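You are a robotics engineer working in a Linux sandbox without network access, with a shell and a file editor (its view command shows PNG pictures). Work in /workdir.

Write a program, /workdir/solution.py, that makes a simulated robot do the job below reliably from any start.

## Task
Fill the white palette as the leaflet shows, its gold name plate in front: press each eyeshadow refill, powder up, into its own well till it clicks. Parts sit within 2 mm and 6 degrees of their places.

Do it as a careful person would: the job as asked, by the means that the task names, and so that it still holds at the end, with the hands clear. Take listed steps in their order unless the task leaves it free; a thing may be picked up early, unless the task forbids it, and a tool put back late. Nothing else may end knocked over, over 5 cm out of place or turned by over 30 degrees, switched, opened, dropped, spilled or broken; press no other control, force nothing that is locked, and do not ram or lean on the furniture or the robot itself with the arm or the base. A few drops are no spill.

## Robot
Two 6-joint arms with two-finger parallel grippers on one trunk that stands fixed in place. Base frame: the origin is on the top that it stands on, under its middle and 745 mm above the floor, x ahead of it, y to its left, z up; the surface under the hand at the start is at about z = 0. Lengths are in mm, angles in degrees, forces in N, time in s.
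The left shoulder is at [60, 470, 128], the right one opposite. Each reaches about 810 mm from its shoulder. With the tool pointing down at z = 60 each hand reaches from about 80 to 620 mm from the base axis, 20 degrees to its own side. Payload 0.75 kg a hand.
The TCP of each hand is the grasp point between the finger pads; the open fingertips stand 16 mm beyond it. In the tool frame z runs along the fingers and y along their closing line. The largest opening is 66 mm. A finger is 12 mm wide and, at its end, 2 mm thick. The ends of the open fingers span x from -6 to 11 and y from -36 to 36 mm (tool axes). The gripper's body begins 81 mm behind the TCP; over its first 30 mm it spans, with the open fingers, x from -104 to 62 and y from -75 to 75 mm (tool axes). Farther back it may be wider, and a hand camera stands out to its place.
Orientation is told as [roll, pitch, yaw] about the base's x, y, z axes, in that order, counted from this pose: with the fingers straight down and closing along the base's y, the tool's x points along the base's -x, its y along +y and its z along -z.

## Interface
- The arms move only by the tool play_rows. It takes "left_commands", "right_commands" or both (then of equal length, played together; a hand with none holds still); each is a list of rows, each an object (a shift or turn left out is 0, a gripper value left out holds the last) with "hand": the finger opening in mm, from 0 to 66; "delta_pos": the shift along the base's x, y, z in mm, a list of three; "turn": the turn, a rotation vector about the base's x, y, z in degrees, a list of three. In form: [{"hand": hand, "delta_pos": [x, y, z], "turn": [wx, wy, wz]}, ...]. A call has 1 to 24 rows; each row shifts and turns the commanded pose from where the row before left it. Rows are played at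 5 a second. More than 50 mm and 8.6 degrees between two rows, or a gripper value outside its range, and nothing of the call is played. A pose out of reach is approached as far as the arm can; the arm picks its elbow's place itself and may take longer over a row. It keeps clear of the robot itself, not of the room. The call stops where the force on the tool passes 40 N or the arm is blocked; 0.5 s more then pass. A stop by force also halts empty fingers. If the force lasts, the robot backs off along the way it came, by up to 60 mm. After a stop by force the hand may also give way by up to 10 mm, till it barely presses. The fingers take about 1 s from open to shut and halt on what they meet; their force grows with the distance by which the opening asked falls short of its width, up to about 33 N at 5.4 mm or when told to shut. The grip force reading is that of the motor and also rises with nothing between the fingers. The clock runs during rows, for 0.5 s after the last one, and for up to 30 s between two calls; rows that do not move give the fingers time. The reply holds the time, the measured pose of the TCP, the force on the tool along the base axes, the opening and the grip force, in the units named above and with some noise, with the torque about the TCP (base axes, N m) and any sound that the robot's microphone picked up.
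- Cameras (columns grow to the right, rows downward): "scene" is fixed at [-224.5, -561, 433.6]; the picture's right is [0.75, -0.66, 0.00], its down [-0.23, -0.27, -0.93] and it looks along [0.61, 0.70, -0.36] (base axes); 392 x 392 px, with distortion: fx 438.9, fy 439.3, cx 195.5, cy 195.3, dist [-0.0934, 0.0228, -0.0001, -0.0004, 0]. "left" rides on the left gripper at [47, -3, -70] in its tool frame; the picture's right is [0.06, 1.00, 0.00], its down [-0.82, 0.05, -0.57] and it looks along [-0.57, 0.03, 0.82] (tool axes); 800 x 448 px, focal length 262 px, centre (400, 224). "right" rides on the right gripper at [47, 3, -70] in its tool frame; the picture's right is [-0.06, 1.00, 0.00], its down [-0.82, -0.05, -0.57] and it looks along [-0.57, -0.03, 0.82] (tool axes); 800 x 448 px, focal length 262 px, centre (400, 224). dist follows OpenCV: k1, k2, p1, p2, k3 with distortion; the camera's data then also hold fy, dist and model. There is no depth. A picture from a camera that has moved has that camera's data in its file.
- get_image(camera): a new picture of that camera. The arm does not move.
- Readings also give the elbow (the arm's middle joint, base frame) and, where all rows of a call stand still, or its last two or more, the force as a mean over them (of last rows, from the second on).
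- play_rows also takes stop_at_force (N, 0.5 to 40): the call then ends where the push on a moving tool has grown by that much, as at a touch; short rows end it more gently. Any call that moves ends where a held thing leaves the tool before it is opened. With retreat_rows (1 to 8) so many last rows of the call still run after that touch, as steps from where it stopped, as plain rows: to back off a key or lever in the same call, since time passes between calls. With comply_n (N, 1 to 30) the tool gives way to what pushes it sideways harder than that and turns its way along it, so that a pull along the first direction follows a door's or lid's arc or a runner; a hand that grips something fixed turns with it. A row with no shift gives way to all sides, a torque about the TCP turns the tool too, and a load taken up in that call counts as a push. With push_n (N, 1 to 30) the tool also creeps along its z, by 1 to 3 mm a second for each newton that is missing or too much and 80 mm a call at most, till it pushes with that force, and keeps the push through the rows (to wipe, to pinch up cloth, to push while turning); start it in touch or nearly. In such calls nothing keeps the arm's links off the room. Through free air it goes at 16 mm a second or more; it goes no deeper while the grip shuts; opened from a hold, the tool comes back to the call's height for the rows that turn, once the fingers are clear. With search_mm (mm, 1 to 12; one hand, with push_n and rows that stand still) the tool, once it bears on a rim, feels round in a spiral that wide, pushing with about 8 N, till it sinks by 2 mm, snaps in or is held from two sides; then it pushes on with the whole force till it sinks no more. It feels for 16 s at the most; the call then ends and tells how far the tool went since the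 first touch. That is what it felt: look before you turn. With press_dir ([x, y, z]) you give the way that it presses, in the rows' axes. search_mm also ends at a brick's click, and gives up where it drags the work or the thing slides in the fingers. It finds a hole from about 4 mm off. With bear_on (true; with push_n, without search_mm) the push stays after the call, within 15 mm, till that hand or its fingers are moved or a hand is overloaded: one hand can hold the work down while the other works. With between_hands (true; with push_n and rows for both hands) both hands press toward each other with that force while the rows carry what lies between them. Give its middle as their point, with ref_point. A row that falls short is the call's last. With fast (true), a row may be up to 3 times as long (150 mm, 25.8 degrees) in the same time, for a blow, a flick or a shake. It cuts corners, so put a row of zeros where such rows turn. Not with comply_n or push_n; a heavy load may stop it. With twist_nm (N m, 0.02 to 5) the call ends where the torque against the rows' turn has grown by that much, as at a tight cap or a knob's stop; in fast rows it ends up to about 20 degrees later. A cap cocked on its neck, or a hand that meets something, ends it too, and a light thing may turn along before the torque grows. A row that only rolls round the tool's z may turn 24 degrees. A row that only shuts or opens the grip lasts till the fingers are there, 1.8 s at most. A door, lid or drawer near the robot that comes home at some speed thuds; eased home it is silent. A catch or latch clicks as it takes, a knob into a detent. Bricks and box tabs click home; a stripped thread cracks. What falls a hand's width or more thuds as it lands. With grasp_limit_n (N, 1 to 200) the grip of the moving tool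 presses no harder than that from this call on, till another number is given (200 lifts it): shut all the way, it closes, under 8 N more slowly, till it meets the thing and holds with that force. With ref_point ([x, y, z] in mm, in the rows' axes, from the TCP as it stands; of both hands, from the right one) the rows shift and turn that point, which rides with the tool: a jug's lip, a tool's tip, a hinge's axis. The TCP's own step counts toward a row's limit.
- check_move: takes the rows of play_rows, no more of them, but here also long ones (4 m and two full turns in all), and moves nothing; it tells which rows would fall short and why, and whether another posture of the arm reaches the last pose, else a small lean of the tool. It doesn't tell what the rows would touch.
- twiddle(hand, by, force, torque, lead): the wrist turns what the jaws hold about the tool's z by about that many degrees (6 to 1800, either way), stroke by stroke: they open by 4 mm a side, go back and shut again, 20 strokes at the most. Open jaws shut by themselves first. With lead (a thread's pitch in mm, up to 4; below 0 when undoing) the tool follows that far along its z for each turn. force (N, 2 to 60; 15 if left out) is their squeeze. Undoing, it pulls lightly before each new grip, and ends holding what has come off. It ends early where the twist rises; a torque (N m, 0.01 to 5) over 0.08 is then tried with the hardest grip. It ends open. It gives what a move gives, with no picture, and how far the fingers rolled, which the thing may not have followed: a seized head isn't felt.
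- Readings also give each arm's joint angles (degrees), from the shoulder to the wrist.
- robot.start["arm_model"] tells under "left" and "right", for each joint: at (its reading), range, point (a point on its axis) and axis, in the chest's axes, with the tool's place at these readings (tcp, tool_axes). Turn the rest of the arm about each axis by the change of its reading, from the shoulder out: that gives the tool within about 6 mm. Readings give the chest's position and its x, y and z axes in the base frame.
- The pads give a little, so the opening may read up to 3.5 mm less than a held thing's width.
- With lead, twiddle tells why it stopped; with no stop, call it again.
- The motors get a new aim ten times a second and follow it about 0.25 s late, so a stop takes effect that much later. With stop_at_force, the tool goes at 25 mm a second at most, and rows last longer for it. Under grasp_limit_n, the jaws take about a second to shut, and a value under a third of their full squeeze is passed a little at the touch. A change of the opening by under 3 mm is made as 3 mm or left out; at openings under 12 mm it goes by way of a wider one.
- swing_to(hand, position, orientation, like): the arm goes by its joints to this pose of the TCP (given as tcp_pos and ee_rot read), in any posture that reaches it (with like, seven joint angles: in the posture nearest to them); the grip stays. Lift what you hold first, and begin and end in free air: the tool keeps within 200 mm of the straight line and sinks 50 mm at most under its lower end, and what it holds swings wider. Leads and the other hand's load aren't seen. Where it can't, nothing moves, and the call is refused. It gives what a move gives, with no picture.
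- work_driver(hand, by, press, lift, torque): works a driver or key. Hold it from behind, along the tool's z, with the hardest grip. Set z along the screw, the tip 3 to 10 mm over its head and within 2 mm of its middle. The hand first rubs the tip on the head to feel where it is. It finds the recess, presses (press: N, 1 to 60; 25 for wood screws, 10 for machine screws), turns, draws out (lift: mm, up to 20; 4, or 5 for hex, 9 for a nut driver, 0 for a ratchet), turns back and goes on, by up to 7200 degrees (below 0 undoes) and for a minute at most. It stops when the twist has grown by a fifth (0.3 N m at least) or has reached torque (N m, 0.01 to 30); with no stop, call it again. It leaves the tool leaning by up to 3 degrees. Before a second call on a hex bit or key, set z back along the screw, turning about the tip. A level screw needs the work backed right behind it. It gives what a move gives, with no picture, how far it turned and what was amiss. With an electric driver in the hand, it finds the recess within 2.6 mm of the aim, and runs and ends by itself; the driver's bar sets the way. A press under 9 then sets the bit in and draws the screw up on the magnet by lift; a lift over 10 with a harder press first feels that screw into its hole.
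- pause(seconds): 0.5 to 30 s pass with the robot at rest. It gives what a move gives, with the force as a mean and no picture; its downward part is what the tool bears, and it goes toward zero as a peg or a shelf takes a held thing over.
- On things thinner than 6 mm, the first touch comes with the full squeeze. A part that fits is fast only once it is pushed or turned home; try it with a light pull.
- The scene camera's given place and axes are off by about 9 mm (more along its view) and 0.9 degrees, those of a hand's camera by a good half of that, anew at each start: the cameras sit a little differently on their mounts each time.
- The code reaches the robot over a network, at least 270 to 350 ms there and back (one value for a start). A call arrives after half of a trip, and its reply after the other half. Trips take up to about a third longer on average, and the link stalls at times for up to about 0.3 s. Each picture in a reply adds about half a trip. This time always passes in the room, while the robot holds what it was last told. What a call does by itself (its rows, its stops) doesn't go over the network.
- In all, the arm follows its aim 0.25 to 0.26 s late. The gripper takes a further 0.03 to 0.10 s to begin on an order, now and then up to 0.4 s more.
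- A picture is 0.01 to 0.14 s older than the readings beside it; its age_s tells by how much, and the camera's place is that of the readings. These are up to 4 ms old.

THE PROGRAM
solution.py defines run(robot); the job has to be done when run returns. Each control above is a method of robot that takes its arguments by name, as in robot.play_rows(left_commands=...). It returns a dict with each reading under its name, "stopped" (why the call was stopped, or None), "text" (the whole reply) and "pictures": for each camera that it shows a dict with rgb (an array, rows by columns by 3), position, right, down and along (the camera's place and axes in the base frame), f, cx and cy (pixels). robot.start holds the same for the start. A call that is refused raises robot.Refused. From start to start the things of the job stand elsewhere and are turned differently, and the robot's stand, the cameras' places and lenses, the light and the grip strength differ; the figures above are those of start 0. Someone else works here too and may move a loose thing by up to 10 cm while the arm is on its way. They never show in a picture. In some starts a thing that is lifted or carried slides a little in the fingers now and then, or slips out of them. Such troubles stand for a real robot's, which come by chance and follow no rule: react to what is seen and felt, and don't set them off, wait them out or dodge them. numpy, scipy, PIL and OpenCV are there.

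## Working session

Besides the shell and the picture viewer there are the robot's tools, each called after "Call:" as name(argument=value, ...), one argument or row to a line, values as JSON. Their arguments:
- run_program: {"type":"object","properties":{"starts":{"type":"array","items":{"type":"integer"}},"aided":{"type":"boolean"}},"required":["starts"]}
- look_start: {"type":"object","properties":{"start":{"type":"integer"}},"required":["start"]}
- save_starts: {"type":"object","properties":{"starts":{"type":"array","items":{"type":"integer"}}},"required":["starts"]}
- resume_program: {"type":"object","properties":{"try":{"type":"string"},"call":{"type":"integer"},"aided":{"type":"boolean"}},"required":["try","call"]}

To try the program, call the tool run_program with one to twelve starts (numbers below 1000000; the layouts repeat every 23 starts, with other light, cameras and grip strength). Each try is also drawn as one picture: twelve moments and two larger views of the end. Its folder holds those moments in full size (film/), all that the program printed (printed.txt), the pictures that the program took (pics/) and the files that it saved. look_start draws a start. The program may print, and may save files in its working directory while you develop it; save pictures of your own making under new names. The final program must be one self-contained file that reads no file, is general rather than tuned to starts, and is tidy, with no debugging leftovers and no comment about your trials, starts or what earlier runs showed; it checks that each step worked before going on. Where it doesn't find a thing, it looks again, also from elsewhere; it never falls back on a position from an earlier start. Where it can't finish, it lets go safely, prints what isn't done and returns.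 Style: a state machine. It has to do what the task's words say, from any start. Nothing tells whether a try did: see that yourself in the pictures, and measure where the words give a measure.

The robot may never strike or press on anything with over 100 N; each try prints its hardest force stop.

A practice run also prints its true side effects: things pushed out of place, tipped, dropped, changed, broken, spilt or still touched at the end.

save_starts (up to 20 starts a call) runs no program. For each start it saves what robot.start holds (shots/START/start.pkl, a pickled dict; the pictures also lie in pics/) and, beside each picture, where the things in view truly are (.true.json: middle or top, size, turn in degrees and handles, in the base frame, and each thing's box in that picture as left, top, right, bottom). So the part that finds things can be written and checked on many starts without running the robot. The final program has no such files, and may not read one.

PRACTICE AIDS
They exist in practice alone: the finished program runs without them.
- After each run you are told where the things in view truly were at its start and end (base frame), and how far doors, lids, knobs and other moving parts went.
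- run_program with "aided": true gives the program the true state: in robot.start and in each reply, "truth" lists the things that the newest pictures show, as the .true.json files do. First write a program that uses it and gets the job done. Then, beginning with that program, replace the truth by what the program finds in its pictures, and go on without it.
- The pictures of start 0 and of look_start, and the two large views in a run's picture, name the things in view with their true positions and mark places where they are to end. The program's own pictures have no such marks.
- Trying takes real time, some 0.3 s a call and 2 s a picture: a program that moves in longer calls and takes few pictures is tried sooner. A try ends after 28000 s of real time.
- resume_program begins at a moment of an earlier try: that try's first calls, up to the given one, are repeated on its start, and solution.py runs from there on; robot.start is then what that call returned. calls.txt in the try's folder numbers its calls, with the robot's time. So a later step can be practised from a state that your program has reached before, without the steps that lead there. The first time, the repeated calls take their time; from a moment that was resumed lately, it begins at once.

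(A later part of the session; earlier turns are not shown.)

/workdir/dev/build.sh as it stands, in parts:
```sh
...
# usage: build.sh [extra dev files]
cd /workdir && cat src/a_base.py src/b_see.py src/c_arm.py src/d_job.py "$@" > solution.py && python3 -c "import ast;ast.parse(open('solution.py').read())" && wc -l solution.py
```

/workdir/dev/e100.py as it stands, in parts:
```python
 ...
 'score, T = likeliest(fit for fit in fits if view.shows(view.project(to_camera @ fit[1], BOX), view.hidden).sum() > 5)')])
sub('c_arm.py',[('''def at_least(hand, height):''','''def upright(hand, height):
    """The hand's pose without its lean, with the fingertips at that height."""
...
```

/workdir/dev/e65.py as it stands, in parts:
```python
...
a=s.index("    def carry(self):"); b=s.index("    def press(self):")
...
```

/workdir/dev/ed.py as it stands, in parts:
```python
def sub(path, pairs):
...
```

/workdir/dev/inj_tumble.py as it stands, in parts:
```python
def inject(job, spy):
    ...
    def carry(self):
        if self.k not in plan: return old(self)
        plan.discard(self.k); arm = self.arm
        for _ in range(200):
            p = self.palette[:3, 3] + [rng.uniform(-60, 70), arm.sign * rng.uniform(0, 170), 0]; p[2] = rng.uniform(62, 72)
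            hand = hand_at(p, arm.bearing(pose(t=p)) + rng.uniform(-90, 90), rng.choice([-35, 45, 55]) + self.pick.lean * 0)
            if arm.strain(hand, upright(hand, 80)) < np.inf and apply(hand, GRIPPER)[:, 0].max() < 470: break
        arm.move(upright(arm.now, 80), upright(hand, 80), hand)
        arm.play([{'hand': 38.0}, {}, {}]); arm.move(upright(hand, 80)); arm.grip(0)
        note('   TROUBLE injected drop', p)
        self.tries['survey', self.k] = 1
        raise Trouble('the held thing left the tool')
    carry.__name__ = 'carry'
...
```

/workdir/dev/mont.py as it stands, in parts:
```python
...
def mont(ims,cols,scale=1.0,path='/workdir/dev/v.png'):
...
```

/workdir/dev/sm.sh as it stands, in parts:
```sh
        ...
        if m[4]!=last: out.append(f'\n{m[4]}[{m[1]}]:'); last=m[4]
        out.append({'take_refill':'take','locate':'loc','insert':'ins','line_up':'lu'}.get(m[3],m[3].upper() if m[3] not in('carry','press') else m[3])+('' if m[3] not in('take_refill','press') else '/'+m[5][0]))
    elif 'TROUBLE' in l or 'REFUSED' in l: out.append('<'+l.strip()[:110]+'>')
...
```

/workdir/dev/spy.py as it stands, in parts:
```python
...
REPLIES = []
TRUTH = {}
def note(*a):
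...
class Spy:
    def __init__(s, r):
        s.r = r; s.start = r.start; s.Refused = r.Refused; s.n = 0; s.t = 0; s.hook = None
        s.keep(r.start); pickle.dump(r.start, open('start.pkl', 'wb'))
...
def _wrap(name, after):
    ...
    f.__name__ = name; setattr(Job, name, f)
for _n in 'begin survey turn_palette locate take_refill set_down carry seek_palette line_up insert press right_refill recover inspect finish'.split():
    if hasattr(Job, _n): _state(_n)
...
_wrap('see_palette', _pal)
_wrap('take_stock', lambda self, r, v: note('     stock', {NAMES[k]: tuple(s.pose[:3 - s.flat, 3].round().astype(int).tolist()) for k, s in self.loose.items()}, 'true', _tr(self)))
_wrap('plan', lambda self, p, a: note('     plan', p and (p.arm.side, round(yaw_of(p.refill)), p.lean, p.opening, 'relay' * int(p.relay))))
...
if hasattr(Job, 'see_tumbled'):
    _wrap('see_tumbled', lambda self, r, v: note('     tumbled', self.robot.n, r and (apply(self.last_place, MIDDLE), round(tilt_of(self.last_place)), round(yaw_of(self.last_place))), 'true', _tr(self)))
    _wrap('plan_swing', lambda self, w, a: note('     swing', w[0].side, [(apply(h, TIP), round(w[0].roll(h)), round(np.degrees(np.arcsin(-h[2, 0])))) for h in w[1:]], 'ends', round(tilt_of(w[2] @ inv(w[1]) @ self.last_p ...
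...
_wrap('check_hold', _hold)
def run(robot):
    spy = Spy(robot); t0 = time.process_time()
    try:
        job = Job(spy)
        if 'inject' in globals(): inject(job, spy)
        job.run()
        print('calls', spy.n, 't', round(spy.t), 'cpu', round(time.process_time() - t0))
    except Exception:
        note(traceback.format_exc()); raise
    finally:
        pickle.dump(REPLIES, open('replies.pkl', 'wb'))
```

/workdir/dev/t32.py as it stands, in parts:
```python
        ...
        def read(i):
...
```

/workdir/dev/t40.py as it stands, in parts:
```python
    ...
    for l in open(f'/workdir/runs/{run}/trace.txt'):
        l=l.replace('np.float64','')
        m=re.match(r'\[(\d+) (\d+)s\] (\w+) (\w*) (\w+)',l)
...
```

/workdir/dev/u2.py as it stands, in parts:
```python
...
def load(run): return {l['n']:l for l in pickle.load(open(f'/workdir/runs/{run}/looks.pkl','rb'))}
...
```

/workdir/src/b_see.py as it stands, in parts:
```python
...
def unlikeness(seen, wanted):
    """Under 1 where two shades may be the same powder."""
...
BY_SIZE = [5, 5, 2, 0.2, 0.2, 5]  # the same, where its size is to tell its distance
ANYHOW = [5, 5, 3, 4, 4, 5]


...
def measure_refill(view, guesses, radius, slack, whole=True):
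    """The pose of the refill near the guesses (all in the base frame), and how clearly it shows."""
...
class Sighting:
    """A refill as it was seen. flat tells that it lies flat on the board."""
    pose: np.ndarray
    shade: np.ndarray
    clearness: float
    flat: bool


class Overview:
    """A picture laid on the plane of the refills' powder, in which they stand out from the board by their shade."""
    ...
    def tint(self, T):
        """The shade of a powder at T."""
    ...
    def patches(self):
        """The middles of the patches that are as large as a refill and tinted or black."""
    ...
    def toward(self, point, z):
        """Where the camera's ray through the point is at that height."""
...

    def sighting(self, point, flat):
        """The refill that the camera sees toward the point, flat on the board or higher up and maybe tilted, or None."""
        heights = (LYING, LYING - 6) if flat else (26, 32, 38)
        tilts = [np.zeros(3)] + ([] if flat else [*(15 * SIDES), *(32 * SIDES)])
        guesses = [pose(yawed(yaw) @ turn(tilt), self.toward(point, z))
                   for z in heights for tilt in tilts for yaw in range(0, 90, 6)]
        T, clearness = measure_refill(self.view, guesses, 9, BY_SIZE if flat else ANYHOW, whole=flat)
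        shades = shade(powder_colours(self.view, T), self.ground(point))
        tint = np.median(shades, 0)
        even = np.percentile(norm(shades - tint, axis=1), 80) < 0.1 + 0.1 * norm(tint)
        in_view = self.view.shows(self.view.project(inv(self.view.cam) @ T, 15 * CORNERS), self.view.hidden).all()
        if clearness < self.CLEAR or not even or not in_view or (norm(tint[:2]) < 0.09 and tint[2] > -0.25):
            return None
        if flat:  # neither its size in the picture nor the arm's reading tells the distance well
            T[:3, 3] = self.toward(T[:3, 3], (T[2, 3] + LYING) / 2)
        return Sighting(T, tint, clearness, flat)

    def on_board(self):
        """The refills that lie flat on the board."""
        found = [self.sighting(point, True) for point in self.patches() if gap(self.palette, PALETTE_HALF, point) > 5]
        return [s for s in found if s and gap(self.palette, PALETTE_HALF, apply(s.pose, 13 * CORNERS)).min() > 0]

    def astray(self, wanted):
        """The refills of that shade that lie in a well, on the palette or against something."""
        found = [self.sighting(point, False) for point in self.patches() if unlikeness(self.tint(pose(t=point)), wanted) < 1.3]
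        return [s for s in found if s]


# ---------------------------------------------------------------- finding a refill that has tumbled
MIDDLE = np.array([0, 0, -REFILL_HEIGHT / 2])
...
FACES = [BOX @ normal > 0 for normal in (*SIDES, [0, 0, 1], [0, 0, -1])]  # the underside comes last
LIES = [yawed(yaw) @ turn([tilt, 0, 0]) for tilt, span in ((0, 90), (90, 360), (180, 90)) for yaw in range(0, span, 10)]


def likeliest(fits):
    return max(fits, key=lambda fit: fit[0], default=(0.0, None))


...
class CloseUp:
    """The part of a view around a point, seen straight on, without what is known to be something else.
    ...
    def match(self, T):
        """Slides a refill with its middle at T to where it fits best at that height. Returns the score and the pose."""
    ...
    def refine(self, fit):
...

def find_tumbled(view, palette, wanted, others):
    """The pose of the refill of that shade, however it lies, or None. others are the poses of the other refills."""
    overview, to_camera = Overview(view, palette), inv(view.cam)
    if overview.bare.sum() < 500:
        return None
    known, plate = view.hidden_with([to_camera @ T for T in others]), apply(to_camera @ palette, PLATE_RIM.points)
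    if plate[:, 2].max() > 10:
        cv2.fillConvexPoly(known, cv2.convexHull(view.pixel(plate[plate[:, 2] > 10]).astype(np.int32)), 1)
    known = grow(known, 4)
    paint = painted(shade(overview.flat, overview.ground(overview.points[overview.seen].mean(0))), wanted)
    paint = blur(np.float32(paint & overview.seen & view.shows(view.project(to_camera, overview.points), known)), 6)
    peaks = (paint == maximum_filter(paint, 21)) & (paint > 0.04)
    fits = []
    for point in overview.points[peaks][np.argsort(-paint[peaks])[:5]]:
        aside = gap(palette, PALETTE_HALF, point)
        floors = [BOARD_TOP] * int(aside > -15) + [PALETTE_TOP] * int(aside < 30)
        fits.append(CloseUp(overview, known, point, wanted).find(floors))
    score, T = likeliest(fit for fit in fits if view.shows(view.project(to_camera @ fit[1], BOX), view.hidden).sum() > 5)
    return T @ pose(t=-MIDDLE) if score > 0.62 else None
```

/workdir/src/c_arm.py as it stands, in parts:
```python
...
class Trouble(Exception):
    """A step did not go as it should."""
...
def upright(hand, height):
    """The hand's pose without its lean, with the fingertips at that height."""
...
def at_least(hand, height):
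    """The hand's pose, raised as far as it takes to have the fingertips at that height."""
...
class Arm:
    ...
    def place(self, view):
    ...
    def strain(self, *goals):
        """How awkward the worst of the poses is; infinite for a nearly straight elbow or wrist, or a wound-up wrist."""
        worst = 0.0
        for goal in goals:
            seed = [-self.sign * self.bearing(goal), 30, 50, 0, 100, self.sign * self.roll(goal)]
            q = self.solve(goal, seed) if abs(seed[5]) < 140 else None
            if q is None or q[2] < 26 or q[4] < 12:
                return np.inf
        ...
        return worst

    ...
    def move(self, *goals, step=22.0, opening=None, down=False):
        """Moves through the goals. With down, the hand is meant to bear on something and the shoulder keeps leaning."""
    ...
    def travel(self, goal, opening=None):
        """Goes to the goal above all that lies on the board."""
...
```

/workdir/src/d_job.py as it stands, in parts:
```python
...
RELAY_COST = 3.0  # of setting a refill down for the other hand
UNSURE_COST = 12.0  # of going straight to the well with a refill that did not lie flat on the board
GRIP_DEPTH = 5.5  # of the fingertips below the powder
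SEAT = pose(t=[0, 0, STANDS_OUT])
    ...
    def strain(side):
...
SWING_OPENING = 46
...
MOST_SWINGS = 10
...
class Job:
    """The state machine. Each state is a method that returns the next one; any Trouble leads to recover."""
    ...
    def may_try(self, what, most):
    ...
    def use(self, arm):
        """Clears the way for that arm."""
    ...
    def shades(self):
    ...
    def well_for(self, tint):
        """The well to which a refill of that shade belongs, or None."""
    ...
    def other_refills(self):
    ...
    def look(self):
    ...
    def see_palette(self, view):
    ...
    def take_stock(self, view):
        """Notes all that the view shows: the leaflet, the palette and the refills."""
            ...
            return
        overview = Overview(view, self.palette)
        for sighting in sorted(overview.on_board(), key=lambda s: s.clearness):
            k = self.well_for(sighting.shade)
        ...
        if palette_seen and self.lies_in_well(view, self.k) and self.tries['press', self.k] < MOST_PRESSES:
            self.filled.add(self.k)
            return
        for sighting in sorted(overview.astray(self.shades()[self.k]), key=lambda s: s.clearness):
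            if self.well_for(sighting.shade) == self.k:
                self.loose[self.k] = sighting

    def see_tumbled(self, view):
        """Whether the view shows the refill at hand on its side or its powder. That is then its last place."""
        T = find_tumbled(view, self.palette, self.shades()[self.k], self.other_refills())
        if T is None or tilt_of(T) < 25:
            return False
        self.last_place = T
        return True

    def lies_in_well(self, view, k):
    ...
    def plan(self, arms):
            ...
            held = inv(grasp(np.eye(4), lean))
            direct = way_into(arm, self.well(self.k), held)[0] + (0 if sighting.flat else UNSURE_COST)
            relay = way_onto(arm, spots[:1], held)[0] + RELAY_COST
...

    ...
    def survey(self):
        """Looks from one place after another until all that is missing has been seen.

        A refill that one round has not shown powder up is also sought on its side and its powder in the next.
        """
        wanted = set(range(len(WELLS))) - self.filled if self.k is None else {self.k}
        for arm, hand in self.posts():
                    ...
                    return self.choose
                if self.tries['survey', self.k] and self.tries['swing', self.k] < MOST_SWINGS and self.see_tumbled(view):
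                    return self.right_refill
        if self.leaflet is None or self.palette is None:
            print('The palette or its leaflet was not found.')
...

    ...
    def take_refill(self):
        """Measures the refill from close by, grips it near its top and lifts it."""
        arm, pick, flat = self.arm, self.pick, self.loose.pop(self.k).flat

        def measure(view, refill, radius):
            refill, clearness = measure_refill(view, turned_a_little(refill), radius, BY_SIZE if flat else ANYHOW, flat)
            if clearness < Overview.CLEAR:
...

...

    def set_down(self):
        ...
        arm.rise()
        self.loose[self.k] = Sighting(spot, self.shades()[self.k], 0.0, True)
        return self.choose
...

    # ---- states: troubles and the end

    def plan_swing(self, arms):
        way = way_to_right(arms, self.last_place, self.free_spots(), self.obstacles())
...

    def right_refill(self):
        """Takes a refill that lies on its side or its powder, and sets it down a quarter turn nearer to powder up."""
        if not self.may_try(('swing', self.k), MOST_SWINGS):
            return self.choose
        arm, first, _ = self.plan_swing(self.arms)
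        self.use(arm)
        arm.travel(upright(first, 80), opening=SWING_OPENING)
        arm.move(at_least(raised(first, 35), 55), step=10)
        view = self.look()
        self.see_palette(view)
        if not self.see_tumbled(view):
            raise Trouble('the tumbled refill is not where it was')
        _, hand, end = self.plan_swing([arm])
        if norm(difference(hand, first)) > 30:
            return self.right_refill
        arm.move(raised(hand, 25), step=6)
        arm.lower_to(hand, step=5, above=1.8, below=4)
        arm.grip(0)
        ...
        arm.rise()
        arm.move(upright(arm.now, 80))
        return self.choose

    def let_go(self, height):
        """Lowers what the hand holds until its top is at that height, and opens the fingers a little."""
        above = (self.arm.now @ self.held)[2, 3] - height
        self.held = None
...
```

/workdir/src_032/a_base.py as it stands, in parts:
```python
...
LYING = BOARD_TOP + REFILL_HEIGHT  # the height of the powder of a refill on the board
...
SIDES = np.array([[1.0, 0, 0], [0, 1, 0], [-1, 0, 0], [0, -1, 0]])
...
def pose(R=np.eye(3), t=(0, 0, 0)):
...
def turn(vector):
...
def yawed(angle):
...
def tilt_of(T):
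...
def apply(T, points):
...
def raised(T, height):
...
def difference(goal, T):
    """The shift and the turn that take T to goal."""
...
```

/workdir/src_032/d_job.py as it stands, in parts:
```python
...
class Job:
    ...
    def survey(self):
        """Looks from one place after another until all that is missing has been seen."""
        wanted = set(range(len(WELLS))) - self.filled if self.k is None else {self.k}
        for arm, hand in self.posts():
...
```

```bash
cd /workdir/dev; cat > t67.py <<'E'
import pickle,sys,numpy as np
R=pickle.load(open(f'../runs/{sys.argv[1]}/replies.pkl','rb')); side=sys.argv[2]
for n,(c,k,r) in enumerate(R,1):
    if int(sys.argv[3])<=n<=int(sys.argv[4]) and side+'_commands' in k: print(n,len(k[side+'_commands']),r[side+'_joint angles'],r[side+'_tcp_pos'],r[side+'_ee_rot'],r[side+'_wrist_force'],r[side+'_opening'])
E
sed 's/np.float64//g; s/array//g' ../runs/033_start622/trace.txt | grep -v "stock\|pal " | cut -c1-170 | head -50 | tail -28;  python3 t67.py 033_start622 left 45 61; sh sm.sh 033_start620 033_start621 | cut -c1-700
```

```text
[55 130s] recover pink left
[56 131s] survey pink left
[58 133s] locate pink left
     plan ('left', 36, 0, 44, '')
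     plan ('left', 36, 0, 44, '')
[61 142s] take_refill pink left
   TROUBLE the left arm cannot reach [278. 213.  76.]
[61 142s] recover pink left
[61 142s] survey pink left
   TROUBLE the left arm cannot reach [277. 209. 116.]
[61 142s] recover pink left
[61 142s] survey pink left
   TROUBLE the left arm cannot reach [277. 209. 116.]
[61 142s] recover pink left
[61 142s] survey pink left
   TROUBLE the left arm cannot reach [277. 209. 116.]
[61 142s] recover pink left
[61 142s] survey pink left
   TROUBLE the left arm cannot reach [277. 209. 116.]
[61 142s] recover pink left
[61 142s] survey pink left
   TROUBLE the left arm cannot reach [277. 209. 116.]
[61 142s] recover pink left
[61 142s] survey pink left
   TROUBLE the left arm cannot reach [277. 209. 116.]
[61 142s] recover pink left
[61 142s] survey pink left
   TROUBLE the left arm cannot reach [277. 209. 116.]
46 6 [54.1, 3.4, 0.0, 122.5, -0.7, 55.1, -36.4] [247.6, 214.6, 48.2] [-0.1, 1.1, -90.9] [1.3, -2.3, 6.2] 44.0
47 6 [54.2, 5.0, 0.0, 123.9, -0.8, 51.7, -36.2] [246.9, 214.2, 33.4] [0.1, 0.8, -90.9] [1.7, -1.3, 6.2] 44.0
48 3 [54.2, 5.0, 0.0, 124.0, -0.8, 51.6, -36.2] [246.8, 214.5, 33.1] [0.1, 0.8, -90.9] [-0.4, -0.2, 5.1] 29.0
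50 8 [54.1, 0.0, 0.0, 120.6, -0.7, 59.9, -36.4] [247.0, 215.5, 75.6] [0.2, 0.8, -90.8] [0.5, -0.3, -10.0] 29.0
51 24 [44.3, -20.4, 0.0, 153.9, 70.5, 9.1, -80.9] [257.1, 236.1, 79.4] [1.5, -44.0, -58.9] [7.1, -5.7, -0.2] 29.0
52 1 [44.2, -20.4, 0.0, 154.6, 81.4, 8.4, -91.5] [258.1, 236.4, 79.7] [1.7, -45.1, -58.5] [7.2, -5.4, 1.8] 29.0
53 3 [44.3, -20.4, 0.0, 154.6, 83.4, 8.4, -93.4] [258.4, 236.0, 80.5] [1.7, -45.4, -58.5] [0.1, 0.4, 0.3] 38.1
54 16 [44.4, -20.4, 0.0, 154.4, 72.2, 8.2, -82.0] [257.9, 238.3, 78.3] [1.7, -44.1, -58.0] [-2.5, 4.9, -1.7] 38.1
55 3 [44.8, -20.4, 0.0, 154.1, 66.5, 8.1, -76.4] [257.2, 238.0, 78.1] [2.2, -43.6, -58.7] [-3.6, 4.3, -1.1] 0.0
56 3 [44.8, -20.4, 0.0, 154.0, 66.7, 8.0, -76.7] [257.9, 237.5, 78.8] [2.2, -43.7, -58.6] [-3.0, 3.0, -0.7] 0.0
57 21 [44.5, -20.4, 0.0, 154.2, 81.9, 7.1, -91.9] [263.0, 236.6, 82.7] [3.2, -45.6, -58.8] [6.9, -2.7, 0.1] 66.0
59 24 [44.4, -20.5, 0.0, 154.7, 92.1, 6.9, -102.0] [263.5, 237.1, 82.6] [3.4, -46.3, -58.6] [5.1, -4.6, 0.5] 44.0
60 12 [50.5, -20.4, 0.0, 153.9, 123.4, -3.7, -114.6] [264.4, 238.7, 81.1] [-5.6, -44.3, -38.1] [-0.7, 5.6, -2.5] 44.0
== 033_start620

[0]: BEGIN nopal0 SURVEY 
gold[17]: loc (12,44) nopal20 (12,44) take/l carry lu ins press/l snap 
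pink[41]: loc (0,44) take/l <TROUBLE injected drop [269.8 223.5  64.7]> RECOVER SURVEY loc (0,44) take/l carry lu ins press/l snap 
cream[81]: loc (0,44r) take/r SET_DOWN loc (12,44) nopal100 (0,44) take/l <TROUBLE injected drop [252.7 124.8  65.9]> RECOVER SURVEY nolies nolies nolies nolies nolies nolies nolies nolies nolies <TROUBLE the left arm cannot reach [203. 114. 206.]> RECOVER SURVEY nolies <TROUBLE the left arm cannot reach [257. 132. 136.]> RECOVER SURVEY nolies <TROUBLE the left arm cannot reach [257. 132. 136.]> RECOVER SURVEY nolies <TROUBLE the left arm cannot reach [257. 132. 136.]> RECOVER SURVEY nolies <TROUBLE the left arm cannot reach [257. 132. 136.]> RECOVER SURVEY nolies <TROUBLE the left arm cannot reach [257. 132. 136.]> RECOVER SURVEY nolies <TROUBLE the left arm cannot reach [257. 132. 136.]> R
purple[179]: loc (12,44) take/r carry lu ins press/r snap 
red[206]: loc (0,44) <TROUBLE the left arm cannot reach [369. 215. 107.]> RECOVER SURVEY nolies <TROUBLE the left arm cannot reach [369. 217. 136.]> RECOVER SURVEY nopal213 loc (0,44) <TROUBLE the left arm cannot reach [368. 217. 106.]> RECOVER SURVEY <TROUBLE the left arm cannot reach [368. 215. 116.]> RECOVER SURVEY <TROUBLE the left arm cannot reach [368. 215. 116.]> RECOVER SURVEY <TROUBLE the left arm cannot reach [368. 215. 116.]> RECOVER SURVEY <TROUBLE the left arm cannot reach [368. 215. 116.]> RECOVER SURVEY <TROUBLE the left arm cannot reach [368. 215. 116.]> RECOVER SURVEY <TROUBLE the left arm cannot reach [368. 215. 116.]> RECOVER SURVEY <TROUBLE the left arm cannot reach [368.
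orange[213]: loc (0,44) <TROUBLE the left arm cannot reach [369. 286. 108.]> RECOVER SURVEY <TROUBLE the left arm cannot reach [368. 284. 116.]> FINISH
== 033_start621

[0]: BEGIN nopal0 nopal0 SURVEY TURN_PALETTE 
gold[22]: loc (0,44) take/r <TROUBLE injected drop [333.6 -81.7  70.2]> RECOVER SURVEY nolies loc (0,44r) nolies SURVEY nolies loc (0,44r) nolies (0,44r) take/r <TROUBLE the refill is not where it was> RECOVER SURVEY nolies loc (0,44r) nolies (0,44r) take/r <TROUBLE the fingers missed the refill> RECOVER SURVEY loc (0,44) take/r carry lu ins carry lu ins carry lu ins carry SET_DOWN loc (0,44) take/r carry lu ins press/r snap 
pink[144]: loc (12,44) take/l <TROUBLE injected drop [235.5  31.3  71. ]> RECOVER SURVEY nolies RIGHT_REFILL SURVEY loc (12,44) take/l carry lu ins press/l snap 
cream[199]: loc (24,44) nopal202 (24,44) take/r <TROUBLE injected drop [258.1 -62.1  64.1]> RECOVER SURVEY nolies loc (0,44r) nolies SURVEY nolies loc (0,44r) nolies (0,44r) take/r <TROUBLE the fingers missed the refill> RECOVER SURVEY loc (12,44) nolies SURVEY nolies RIGHT_REFILL <TROUBLE the tumbled refill is not where it was> RECOVER SURVEY loc (12,44) nolies SURVEY nolies RIGHT_REFILL RIGHT_REFILL <TROUBLE the tumbled refill is not where it was> RECOVER SURVEY loc (12,44) nolies SURVEY nolies RIGHT_REFILL <TROUBLE the tumbled refill is not where it was> RECOVER SURVEY loc (12,44) nolies SURVEY nolies RIGHT_REFILL <TROUBLE the tumbled refill is not where it was> RECOVER SURVEY loc (12,44)
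purple[290]: loc (0,44) take/r carry lu ins press/r snap 
red[313]: loc (0,44) take/l <TROUBLE injected drop [306.9 122.5  69.5]> RECOVER SURVEY loc (12,38) take/l carry lu ins press/l snap 
orange[354]: loc (0,44) nopal356 (0,44) take/l <TROUBLE injected drop [238.4  81.7  63.3]> RECOVER SURVEY nolies loc (12,44r) nolies (12,44r) take/r SET_DOWN loc (12,44) nopal390 (12,44) take/l carry lu ins press/l snap 
black[411]: loc (12,44) take/l carry lu ins press/l snap 
brown[434]: loc (0,44) take/r carry <TROUBLE the refill is no longer in the fingers> RECOVER <TROUBLE the right arm stopped: stopped in row 1 (right hand): the held thing left the tool; the commanded pose> RECOVER SURVEY nolies loc (0,44r) nolies (0,44r) take/r SET_DOWN loc (0,44) take/r carry lu ins press/r snap 
teal[489]: loc (0,44) take/l carry lu ins press/l snap 
[513]: INSPECT nolies FINISH
```

```bash
cd /workdir/dev; python3 - <<'E'
import pickle,numpy as np
np.set_printoptions(precision=1,suppress=True,linewidth=200)
R=pickle.load(open('../runs/033_start622/replies.pkl','rb'))
for n in (51,52,54,57):
    c,k,r=R[n-1]; rows=k['left_commands']
    print(n,np.sum([x.get('delta_pos',[0,0,0]) for x in rows],0),np.sum([x.get('turn',[0,0,0]) for x in rows],0)); print('   ',r['text'][:420].replace('\n',' | '))
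E
sed 's/np.float64//g; s/array//g' ../runs/033_start622/trace.txt | grep  "TROUBLE inj"; python3 t67.py 033_start620 left 108 150
```

```text
51 [  5.3  26.9 -15.3] [-43.7 -27.9  32.1]
    t: 123.4 | left_tcp_pos: [257.1, 236.1, 79.4] | left_ee_rot: [1.5, -44.0, -58.9] | left_wrist_force: [7.1, -5.7, -0.2] | left_torque: [-0.06, 0.19, -0.24] | left_opening: 29.0 | left_gripper_force: 23.5 | left_joint angles: [44.3, -20.4, 0.0, 153.9, 70.5, 9.1, -80.9] | left_elbow: [25.1, 504.0, 429.9] | left hand out of reach, approached as far as the arm can: row 21 (row 21: the arm can't take that pose from this posture; short by 6.
52 [0.7 0.6 0. ] [-0.6 -0.6  0.2]
    t: 124.5 | left_tcp_pos: [258.1, 236.4, 79.7] | left_ee_rot: [1.7, -45.1, -58.5] | left_wrist_force: [7.2, -5.4, 1.8] | left_torque: [-0.04, 0.17, -0.26] | left_opening: 29.0 | left_gripper_force: 24.1 | left_joint angles: [44.2, -20.4, 0.0, 154.6, 81.4, 8.4, -91.5] | left_elbow: [25.1, 504.0, 429.9] | right_tcp_pos: [299.5, -451.1, 185.8] | right_ee_rot: [0.0, 2.3, 0.2] | right_wrist_force: [0.2, -1.0, 0.2] | right_torque: [-0.01, -0.01, -
54 [ 17.9 -11.8  27.6] [44.3 25.3  2.7]
    t: 127.7 | left_tcp_pos: [257.9, 238.3, 78.3] | left_ee_rot: [1.7, -44.1, -58.0] | left_wrist_force: [-2.5, 4.9, -1.7] | left_torque: [-0.12, 0.26, -0.2] | left_opening: 38.1 | left_gripper_force: 0.2 | left_joint angles: [44.4, -20.4, 0.0, 154.4, 72.2, 8.2, -82.0] | left_elbow: [25.1, 504.0, 429.9] | left hand out of reach, approached as far as the arm can: row 1 (row 1: the arm can't take that pose from this posture; short by 15.0 m
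57 [32.9 36.7 29. ] [16.8  3.6 21. ]
    t: 132.8 | left_tcp_pos: [263.0, 236.6, 82.7] | left_ee_rot: [3.2, -45.6, -58.8] | left_wrist_force: [6.9, -2.7, 0.1] | left_torque: [-0.2, 0.24, -0.17] | left_opening: 66.0 | left_gripper_force: 0.1 | left_joint angles: [44.5, -20.4, 0.0, 154.2, 81.9, 7.1, -91.9] | left_elbow: [25.1, 504.0, 429.9] | left hand out of reach, approached as far as the arm can: row 1 (row 1: the arm can't take that pose from this posture; short by 8.0 mm 
   TROUBLE injected drop [261.8 228.   62.8]
108 24 [57.6, -5.5, 0.0, 138.9, 65.1, 6.6, -70.8] [249.1, 132.9, 83.1] [-0.4, -44.2, -65.6] [5.7, -9.5, -2.1] 29.0
109 4 [57.6, -5.6, 0.0, 139.4, 74.0, 5.8, -79.4] [250.7, 133.3, 83.1] [-0.2, -44.9, -65.3] [4.7, -8.1, -2.8] 29.0
110 3 [57.5, -5.6, 0.0, 139.4, 73.6, 5.9, -79.0] [250.8, 133.7, 82.9] [-0.4, -44.8, -65.1] [0.5, 3.0, -0.1] 37.8
111 16 [57.7, -5.6, 0.0, 139.4, 68.7, 5.3, -74.0] [251.9, 135.1, 82.3] [0.3, -44.5, -65.1] [-1.7, 4.2, 0.5] 37.8
112 3 [57.7, -5.6, 0.0, 139.2, 64.6, 5.2, -70.3] [252.3, 135.4, 82.3] [0.9, -44.3, -65.7] [-3.7, 0.6, -1.8] 0.0
113 3 [57.7, -5.6, 0.0, 139.2, 64.6, 5.3, -70.3] [252.5, 134.9, 82.6] [0.9, -44.4, -65.7] [-2.6, 0.9, -1.7] 0.0
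114 21 [57.6, -5.6, 0.0, 139.2, 73.2, 4.8, -78.5] [254.4, 133.5, 84.9] [0.8, -45.2, -65.2] [1.2, -4.3, -0.8] 54.8
116 24 [57.7, -5.6, 0.0, 139.3, 79.8, 3.9, -85.1] [256.5, 133.7, 85.6] [1.6, -45.7, -65.3] [3.6, -4.6, -0.3] 65.9
117 9 [59.2, -5.7, 0.0, 138.9, 0.2, 3.5, 5.9] [256.9, 138.9, 81.8] [-5.8, -43.1, -50.8] [0.8, -0.1, -9.4] 65.9
119 24 [59.4, -5.7, 0.0, 139.1, -1.7, 1.6, 5.7] [258.2, 135.8, 85.1] [-4.0, -45.0, -53.6] [4.4, -8.4, -2.1] 65.9
120 11 [54.4, -6.4, 0.0, 131.5, 30.2, 22.2, -57.4] [253.6, 135.0, 100.5] [10.4, -35.6, -90.3] [-1.7, 0.8, -6.0] 65.9
122 24 [55.9, -8.4, 0.0, 140.2, 96.9, 4.8, -108.1] [263.9, 139.1, 102.5] [8.0, -48.5, -72.8] [7.7, -7.7, -1.5] 65.9
123 10 [56.0, -9.6, 0.0, 141.2, 98.6, 3.9, -107.9] [263.0, 144.4, 103.8] [6.8, -48.8, -70.1] [7.9, -8.4, -2.0] 65.9
127 24 [56.4, -9.9, 0.0, 141.4, 99.2, 3.3, -108.5] [261.9, 145.1, 104.0] [7.4, -48.7, -70.5] [3.7, -1.7, -0.8] 65.9
128 10 [56.7, -9.9, 0.0, 141.4, 100.6, 2.8, -109.1] [261.7, 145.0, 104.0] [6.9, -48.8, -69.5] [4.3, -3.9, -0.4] 65.9
130 24 [56.7, -10.0, 0.0, 141.4, 100.3, 2.6, -108.9] [262.4, 145.6, 104.1] [7.3, -48.7, -69.7] [0.7, -1.2, 0.3] 65.9
131 11 [56.9, -10.0, 0.0, 141.4, 101.7, 2.1, -109.8] [263.0, 145.8, 104.2] [7.1, -48.7, -69.0] [3.4, 0.3, -1.0] 65.9
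133 24 [56.9, -10.0, 0.0, 141.3, 102.1, 2.1, -110.3] [263.0, 145.5, 105.0] [7.3, -48.8, -69.3] [1.4, -0.5, -0.2] 65.9
134 12 [56.8, -10.0, 0.0, 141.3, 99.5, 2.1, -107.2] [263.4, 146.0, 104.8] [6.7, -48.7, -68.4] [4.8, -6.5, -1.6] 65.9
138 24 [56.8, -10.2, 0.0, 141.5, 98.0, 1.9, -105.6] [263.2, 147.4, 104.9] [6.8, -48.7, -68.3] [3.5, -2.9, -1.8] 65.9
139 10 [57.0, -10.2, 0.0, 141.5, 96.3, 1.3, -103.5] [263.6, 148.0, 104.5] [6.9, -48.6, -67.9] [2.9, -1.7, -1.0] 65.9
141 24 [57.1, -10.3, 0.0, 141.5, 96.2, 1.2, -103.4] [263.3, 147.7, 104.9] [6.9, -48.6, -68.0] [4.2, -4.0, 0.3] 65.9
142 11 [57.1, -10.3, 0.0, 141.5, 96.4, 1.2, -103.7] [263.3, 147.8, 105.0] [7.1, -48.6, -68.2] [2.5, -7.3, -1.1] 65.9
146 22 [57.1, -10.6, 0.0, 141.7, 96.7, 1.2, -103.9] [263.0, 148.2, 105.7] [6.9, -48.7, -67.9] [1.7, 0.0, -0.7] 65.9
148 22 [57.1, -10.6, 0.0, 141.7, 96.7, 1.2, -103.9] [263.1, 148.0, 106.1] [7.0, -48.8, -68.0] [2.4, 0.4, -0.2] 65.9
150 22 [57.1, -10.6, 0.0, 141.6, 96.7, 1.2, -103.9] [263.1, 147.9, 106.4] [7.0, -48.8, -68.0] [1.8, -0.4, -0.4] 65.9
```

```bash
cd /workdir/dev; python3 - <<'E'
import pickle,numpy as np,glob,re,collections
R=pickle.load(open('../runs/033_start622/replies.pkl','rb'))
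for n in (51,54):
    print([l for l in R[n-1][2]['text'].splitlines() if 'reach' in l], R[n-1][2]['stopped'])
cnt=collections.Counter(); q4=[]
for f in sorted(glob.glob('../runs/0[2-3]*/replies.pkl')):
    if '033_' in f: continue
    m=200
    for c,k,r in pickle.load(open(f,'rb')):
        for l in r['text'].splitlines():
            if 'out of reach' in l: cnt[f.split('/')[2]]+=1; last=l
        for s in ('left','right'):
            if s+'_commands' in k: m=min(m,r[s+'_joint angles'][5])
    q4.append(m)
print(cnt); print(sorted(q4)[:12], len(q4))
E
```

```text
["left hand out of reach, approached as far as the arm can: row 21 (row 21: the arm can't take that pose from this posture; short by 6.0 mm and 1.0 degrees)"] None
["left hand out of reach, approached as far as the arm can: row 1 (row 1: the arm can't take that pose from this posture; short by 15.0 mm and 4.0 degrees)"] None
Counter()
[29.4, 30.7, 33.1, 33.9, 34.0, 34.0, 34.1, 34.7, 34.9, 35.1, 35.4, 36.0] 56
```

```bash
cd /workdir/dev; sed 's/np.float64//g; s/array//g' ../runs/033_start621/trace.txt | awk '/^\[/{p=($0~/pink|cream/)} p' | grep -v "pal \|plan\|lies\|hold" | sed 's/stock {.*} true/stock true/' | cut -c1-170 | head -90
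```

```text
[144 333s] locate pink right
     stock true ([245.0, 165.0, 16.0], -90.0, 0)
[147 343s] take_refill pink left
   TROUBLE injected drop [235.5  31.3  71. ]
[158 371s] recover pink left
[159 372s] survey pink left
     stock true ([249.0, 70.0, 40.0], -21.0, 90)
     tumbled 161 (([249.1,  74.2,  43.2]), 86, 22) true ([249.0, 70.0, 40.0], -21.0, 90)
[161 376s] right_refill pink left
     swing left [(([249.1,  74.2,  43.2]), -3, 0), (([230.6, 133.8,  15.5]), 34, 45)] ends 41
     tumbled 164 (([249.3,  73.6,  41.2]), 92, -158) true ([249.0, 70.0, 40.0], -21.0, 90)
     swing left [(([249.3,  73.6,  41.2]), -4, 12), (([246.6, 133.8,  15.5]), 1, -33)] ends 47
     let go 28 [245.7 132.4  24. ]
[174 412s] survey pink left
     stock true ([249.0, 124.0, 16.0], -62.0, 0)
[176 413s] locate pink left
     stock true ([249.0, 124.0, 16.0], -62.0, 0)
[178 418s] take_refill pink left
[185 432s] carry pink left
[187 435s] line_up pink left
[189 438s] insert pink left
[194 450s] press pink left
   call 198 play_rows ['heard: snap'] None
[199 459s] locate cream left
     stock true ([365.0, -215.0, 16.0], -90.0, 0)
[202 468s] take_refill cream right
   TROUBLE injected drop [258.1 -62.1  64.1]
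[214 500s] recover cream right
[215 502s] survey cream right
     stock true ([278.0, -81.0, 24.0], -162.0, 47)
[217 505s] locate cream right
     stock true ([278.0, -81.0, 24.0], -162.0, 47)
[219 513s] survey cream right
     stock true ([278.0, -81.0, 24.0], -162.0, 47)
[221 521s] locate cream right
     stock true ([278.0, -81.0, 24.0], -162.0, 47)
[223 530s] take_refill cream right
   TROUBLE the fingers missed the refill
[228 545s] recover cream right
[230 549s] survey cream right
     stock true ([278.0, -82.0, 23.0], -173.0, 38)
[232 553s] locate cream right
     stock true ([278.0, -82.0, 23.0], -173.0, 38)
[235 566s] survey cream left
     stock true ([278.0, -82.0, 23.0], -173.0, 38)
     tumbled 237 (([277.4, -70.4,  39.3]), 84, -168) true ([278.0, -82.0, 23.0], -173.0, 38)
[237 571s] right_refill cream left
     swing right [(([277.4, -70.4,  39.3]), 40, 0), (([ 302.6, -106.2,   15.5]), 34, 45)] ends 39
     tumbled 241 False true ([278.0, -82.0, 23.0], -173.0, 38)
   TROUBLE the tumbled refill is not where it was
[241 591s] recover cream right
[241 591s] survey cream right
     stock true ([278.0, -82.0, 23.0], -173.0, 38)
[243 598s] locate cream right
     stock true ([278.0, -82.0, 23.0], -173.0, 38)
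[246 611s] survey cream left
     stock true ([278.0, -82.0, 23.0], -173.0, 38)
     tumbled 248 (([277.4, -70.2,  39.3]), 84, -166) true ([278.0, -82.0, 23.0], -173.0, 38)
[248 616s] right_refill cream left
     swing right [(([277.4, -70.2,  39.3]), -138, 45), (([ 302.6, -106.2,   15.5]), -26, -33)] ends 6
     tumbled 252 (([276.2, -82.3,  31. ]), 166, 4) true ([278.0, -82.0, 23.0], -173.0, 38)
     swing right [(([276.2, -82.3,  31. ]), -58, 45), (([ 230.6, -106.2,   15.5]), 24, -33)] ends 101
[252 637s] right_refill cream right
     swing right [(([276.2, -82.3,  31. ]), -58, 45), (([ 230.6, -106.2,   15.5]), 24, -33)] ends 101
     tumbled 256 False true ([278.0, -82.0, 23.0], -173.0, 38)
   TROUBLE the tumbled refill is not where it was
[256 652s] recover cream right
[256 652s] survey cream right
     stock true ([278.0, -82.0, 23.0], -173.0, 38)
[259 662s] locate cream right
     stock true ([278.0, -82.0, 23.0], -173.0, 38)
[262 673s] survey cream left
     stock true ([278.0, -82.0, 23.0], -173.0, 38)
     tumbled 264 (([277.4, -70.4,  39.3]), 84, -168) true ([278.0, -82.0, 23.0], -173.0, 38)
[264 679s] right_refill cream left
     swing right [(([277.4, -70.4,  39.3]), 40, 0), (([ 302.6, -106.2,   15.5]), -27, 45)] ends 39
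     tumbled 268 False true ([278.0, -82.0, 23.0], -173.0, 38)
   TROUBLE the tumbled refill is not where it was
[268 701s] recover cream right
[268 701s] survey cream right
     stock true ([278.0, -82.0, 23.0], -173.0, 38)
[270 709s] locate cream right
     stock true ([278.0, -82.0, 23.0], -173.0, 38)
[273 722s] survey cream left
     stock true ([278.0, -82.0, 23.0], -173.0, 38)
     tumbled 275 (([277. , -69.3,  41.2]), 83, -168) true ([278.0, -82.0, 23.0], -173.0, 38)
[275 727s] right_refill cream left
     swing right [(([277. , -69.3,  41.2]), 40, 0), (([318.6, -98.2,  15.5]), 36, 45)] ends 38
     tumbled 279 False true ([278.0, -82.0, 23.0], -173.0, 38)
   TROUBLE the tumbled refill is not where it was
```

```bash
cd /workdir/dev; cat > e101.py <<'E'
from ed import sub
sub('c_arm.py',[('if q is None or q[2] < 26 or q[4] < 12:','if q is None or q[2] < 26 or abs(q[3]) > 70 or q[4] < 24:')])
E
PYTHONPATH=. python3 e101.py
# log looks straight from the spy, so no replay is needed
python3 - <<'E'
s=open('spy.py').read()
s=s.replace("def run(robot):","""LOOKS = []
_old_look = Job.look
def _look(self):
    import sys
    v = _old_look(self); self.robot.views += 1
    LOOKS.append(dict(n=self.robot.n, state=sys._getframe(1).f_code.co_name, index=self.robot.views, f=v.f, centre=v.centre, view=v, tool=self.arm.tool, opening=self.arm.opening, palette=self.palette, filled=set(self.filled), held=self.held, k=self.k, truth=dict(TRUTH), now=self.arm.now, shades=None if self.leaflet is None else self.shades(), lean=self.pick and self.pick.lean))
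    for l in LOOKS[-2:-1]: l['cam'] = l.pop('view').cam
    return v
Job.look = _look
def _after(self, r, v):
    LOOKS and 'view' in LOOKS[-1] and LOOKS[-1].update(palette=self.palette, others=self.other_refills(), levelled=r)
_wrap('see_palette', _after)
if hasattr(Job, 'see_tumbled'): _wrap('see_tumbled', lambda self, r, v: LOOKS[-1].update(others=self.other_refills(), tumbled=r))
def run(robot):""")
s=s.replace("s.hook = None","s.hook = None; s.views = 0")
s=s.replace("        pickle.dump(REPLIES,","        for l in LOOKS[-1:]: l['cam'] = l.pop('view').cam\n        pickle.dump(LOOKS, open('looks0.pkl', 'wb'))\n        pickle.dump(REPLIES,")
open('spy.py','w').write(s)
E
sed -i 's/rng.choice(\[-35, 45, 55\]) + self.pick.lean \* 0/rng.choice([-35, 45, 50])/' inj_tumble.py
python3 - <<'E'
import cv2,glob
from mont import mont
fs=sorted(glob.glob('../runs/033_start621/pics/*.png'))
import pickle
R=pickle.load(open('../runs/033_start621/replies.pkl','rb'))
ns=[n for n,(c,k,r) in enumerate(R,1) if c=='get_image']
F=dict(zip(ns,sorted(fs,key=lambda f:int(f.split('/')[-1].split('_')[0]))[3:]))
mont([cv2.imread(F[n])[::-1,::-1] for n in (164,237,241,252)],2,1)
E
```

```text
(no output)
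```

View /workdir/dev/v.png

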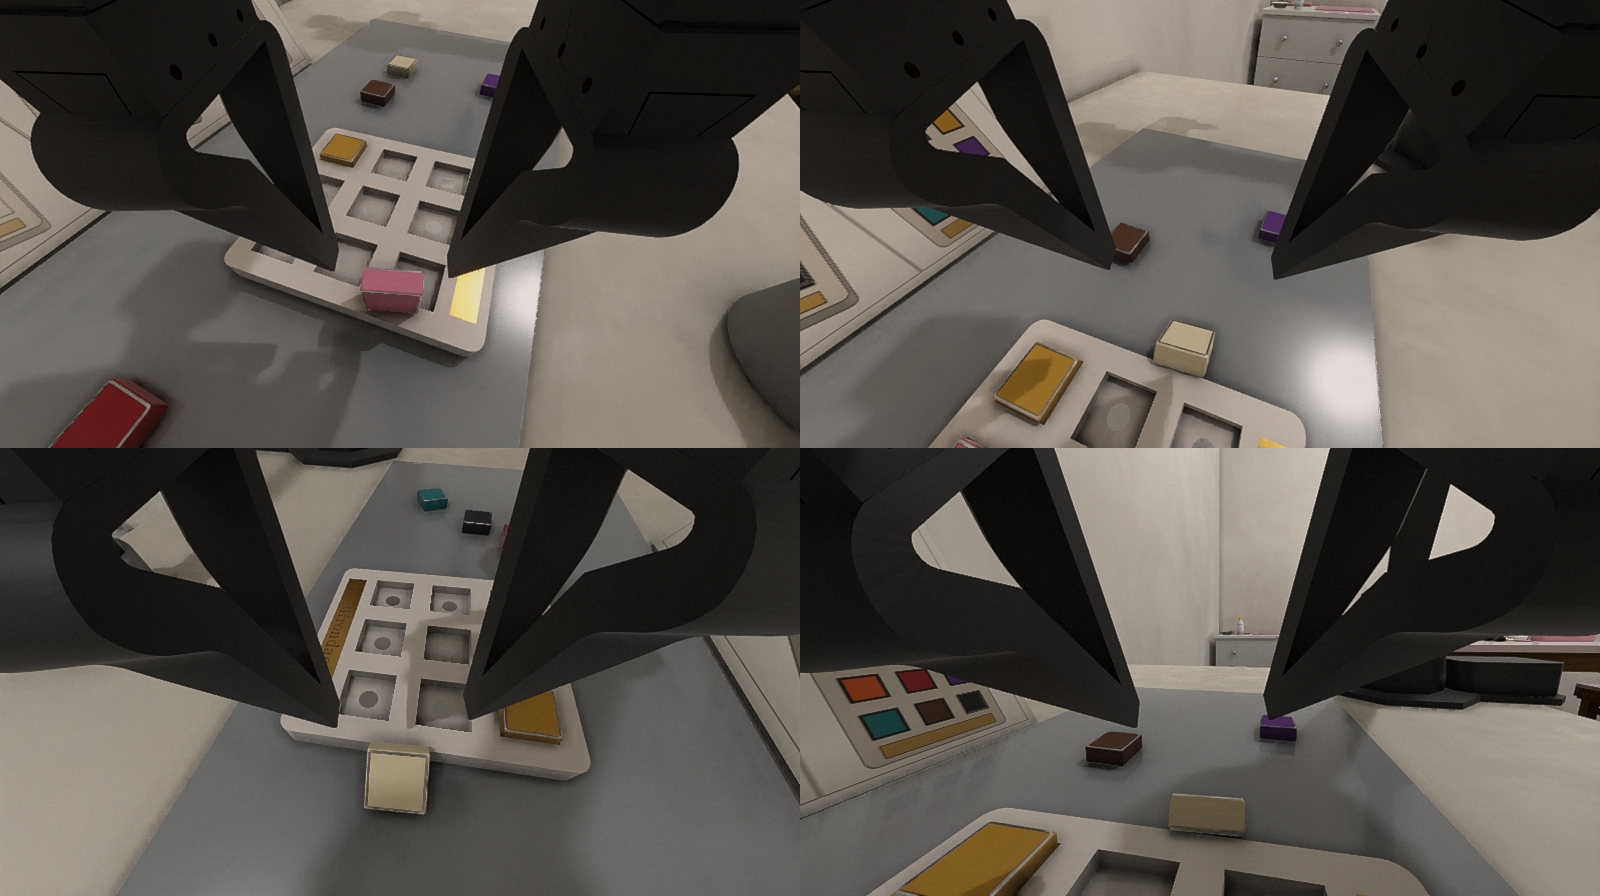

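```bash
cd /workdir/dev; cat > e102.py <<'E'
from ed import sub
sub('b_see.py',[
('''ANYHOW = [5, 5, 3, 4, 4, 5]
''',''),
('''    """A refill as it was seen. flat tells that it lies flat on the board."""
    pose: np.ndarray
    shade: np.ndarray
    clearness: float
    flat: bool
''','''    """A refill as it was seen, lying flat on the board."""
    pose: np.ndarray
    shade: np.ndarray
    clearness: float
'''),
('''    def sighting(self, point, flat):
        """The refill that the camera sees toward the point, flat on the board or higher up and maybe tilted, or None."""
        heights = (LYING, LYING - 6) if flat else (26, 32, 38)
        tilts = [np.zeros(3)] + ([] if flat else [*(15 * SIDES), *(32 * SIDES)])
        guesses = [pose(yawed(yaw) @ turn(tilt), self.toward(point, z))
                   for z in heights for tilt in tilts for yaw in range(0, 90, 6)]
        T, clearness = measure_refill(self.view, guesses, 9, BY_SIZE if flat else ANYHOW, whole=flat)
''','''    def sighting(self, point):
        """The refill that the camera sees toward the point, or None."""
        guesses = [pose(yawed(yaw), self.toward(point, z)) for z in (LYING, LYING - 6) for yaw in range(0, 90, 6)]
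        T, clearness = measure_refill(self.view, guesses, 9, BY_SIZE)
'''),
('''        if flat:  # neither its size in the picture nor the arm's reading tells the distance well
            T[:3, 3] = self.toward(T[:3, 3], (T[2, 3] + LYING) / 2)
        return Sighting(T, tint, clearness, flat)
''','''        T[:3, 3] = self.toward(T[:3, 3], (T[2, 3] + LYING) / 2)  # neither its size nor the arm tells the distance well
        return Sighting(T, tint, clearness)
'''),
('self.sighting(point, True) for','self.sighting(point) for'),
('''
    def astray(self, wanted):
        """The refills of that shade that lie in a well, on the palette or against something."""
        found = [self.sighting(point, False) for point in self.patches() if unlikeness(self.tint(pose(t=point)), wanted) < 1.3]
        return [s for s in found if s]
''',''),
('''LIES = [yawed(yaw) @ turn([tilt, 0, 0]) for tilt, span in ((0, 90), (90, 360), (180, 90)) for yaw in range(0, span, 10)]
''','''LIES = [yawed(yaw) @ turn([tilt, 0, 0]) for tilt in (0, 40, 90, 140, 180) for yaw in range(0, 360 if tilt % 180 else 90, 10)]
'''),
('''def find_tumbled(view, palette, wanted, others):
    """The pose of the refill of that shade, however it lies, or None. others are the poses of the other refills."""
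''','''def find_tumbled(view, palette, wanted, others, guess=None):
    """The pose of the refill of that shade, however it lies, or None. others are the poses of the other refills."""
'''),
('''    fits = []
    for point in overview.points[peaks][np.argsort(-paint[peaks])[:5]]:
''','''    fits = []
    if guess is not None:
        close_up = CloseUp(overview, known, apply(guess, MIDDLE), wanted)
        fits.append(close_up.refine(close_up.match(guess @ pose(t=MIDDLE))))
    for point in overview.points[peaks][np.argsort(-paint[peaks])[:5 * (guess is None)]]:
'''),
('return T @ pose(t=-MIDDLE) if score > 0.62 else None','SCORES.append(score)\n    return T @ pose(t=-MIDDLE) if score > 0.6 else None'),
('def likeliest(fits):','SCORES = []\ndef likeliest(fits):'),
])
sub('d_job.py',[
('''UNSURE_COST = 12.0  # of going straight to the well with a refill that did not lie flat on the board
''',''),
(' + (0 if sighting.flat else UNSURE_COST)',''),
('''        overview = Overview(view, self.palette)
        for sighting in sorted(overview.on_board(), key=lambda s: s.clearness):''','''        for sighting in sorted(Overview(view, self.palette).on_board(), key=lambda s: s.clearness):'''),
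('''            self.filled.add(self.k)
            return
        for sighting in sorted(overview.astray(self.shades()[self.k]), key=lambda s: s.clearness):
            if self.well_for(sighting.shade) == self.k:
                self.loose[self.k] = sighting
''','''            self.filled.add(self.k)
'''),
('''    def see_tumbled(self, view):
        """Whether the view shows the refill at hand on its side or its powder. That is then its last place."""
        T = find_tumbled(view, self.palette, self.shades()[self.k], self.other_refills())
        if T is None or tilt_of(T) < 25:
            return False
        self.last_place = T
        return True
''','''    def see_tumbled(self, view, guess=None):
        """Whether the view shows the refill at hand, lying anyhow. That is then its last place."""
        T = find_tumbled(view, self.palette, self.shades()[self.k], self.other_refills(), guess)
        if T is not None:
            self.last_place = T
        return T is not None
'''),
('''        """Looks from one place after another until all that is missing has been seen.

        A refill that one round has not shown powder up is also sought on its side and its powder in the next.
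        """
''','''        """Looks from one place after another until all that is missing has been seen."""
'''),
('''                if self.tries['survey', self.k] and self.tries['swing', self.k] < MOST_SWINGS and self.see_tumbled(view):
                    return self.right_refill
''','''                if self.k is not None and self.see_tumbled(view) and self.may_try(('swing', self.k), MOST_SWINGS):
                    return self.locate_tumbled
'''),
('''        arm, pick, flat = self.arm, self.pick, self.loose.pop(self.k).flat
''','''        arm, pick = self.arm, self.pick
        del self.loose[self.k]
'''),
('radius, BY_SIZE if flat else ANYHOW, flat)','radius, BY_SIZE)'),
('Sighting(spot, self.shades()[self.k], 0.0, True)','Sighting(spot, self.shades()[self.k], 0.0)'),
('''    # ---- states: troubles and the end

    def plan_swing''','''    # ---- states: a refill that has tumbled

    def plan_swing'''),
('''    def right_refill(self):
        """Takes a refill that lies on its side or its powder, and sets it down a quarter turn nearer to powder up."""
        if not self.may_try(('swing', self.k), MOST_SWINGS):
            return self.choose
        arm, first, _ = self.plan_swing(self.arms)
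        self.use(arm)
        arm.travel(upright(first, 80), opening=SWING_OPENING)
        arm.move(at_least(raised(first, 35), 55), step=10)
        view = self.look()
        self.see_palette(view)
        if not self.see_tumbled(view):
            raise Trouble('the tumbled refill is not where it was')
        _, hand, end = self.plan_swing([arm])
        if norm(difference(hand, first)) > 30:
            return self.right_refill
        arm.move(raised(hand, 25), step=6)
''','''    def locate_tumbled(self):
        """Looks at it from close by and at a slant, to see how it lies."""
        arm, hand, _ = self.plan_swing(self.arms)
        self.use(arm)
        post = upright(hand, 80) @ pose(t=[35, 0, 0])
        arm.travel(post if arm.strain(post) < np.inf else upright(hand, 80), opening=66)
        view = self.look()
        self.take_stock(view)
        astray = self.k not in self.loose and self.k not in self.filled
        return self.right_refill if astray and self.see_tumbled(view) else self.choose

    def right_refill(self):
        """Takes it and sets it down on a clear spot of the board, up to a quarter turn nearer to powder up."""
        arm, hand, end = self.plan_swing(self.arms)
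        self.use(arm)
        arm.travel(upright(hand, 80), opening=SWING_OPENING)
        arm.move(at_least(raised(hand, 35), 55), step=10)
        view, before = self.look(), self.last_place
        self.see_palette(view)
        if not self.see_tumbled(view, before):
            raise Trouble('the tumbled refill is not where it was')
        hand = pose(t=apply(self.last_place, MIDDLE) - apply(before, MIDDLE)) @ hand
        arm.move(raised(hand, 25), step=6)
'''),
('''        arm.move(upright(arm.now, 80))
        return self.choose

''','''        arm.move(upright(arm.now, 80))
        return self.choose

    # ---- states: troubles and the end

'''),
])
s=open('spy.py').read()
s=s.replace("s.pose[:3 - s.flat, 3]","s.pose[:2, 3]").replace("press right_refill","press locate_tumbled right_refill")
s=s.replace("lambda self, r, v: note('     tumbled', self.robot.n, r and","lambda self, r, v, *a: note('     tumbled', self.robot.n, round(float(globals().get('SCORES', [0])[-1]), 2) if globals().get('SCORES') else '', r and")
s=s.replace("lambda self, r, v: LOOKS[-1].update(others=self.other_refills(), tumbled=r)","lambda self, r, v, *a: LOOKS[-1].update(others=self.other_refills(), tumbled=r, guess=a and a[0])")
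s=s.replace("LOOKS[-1].update(palette=self.palette, others=self.other_refills(), levelled=r)","LOOKS[-1].update(palette=self.palette, others=r and self.other_refills(), levelled=r)")
open('spy.py','w').write(s)
s=open('inj_tumble.py').read()
s=s.replace("        self.tries['survey', self.k] = 1\n","")
open('inj_tumble.py','w').write(s)
E
PYTHONPATH=. python3 e102.py; sh build.sh dev/spy.py dev/inj_tumble.py; grep -n "flat" ../src/d_job.py; sed -i "s/{'take_refill':'take',/{'locate_tumbled':'LT','right_refill':'RIGHT','take_refill':'take',/" sm.sh
```

```text
1700 solution.py
```

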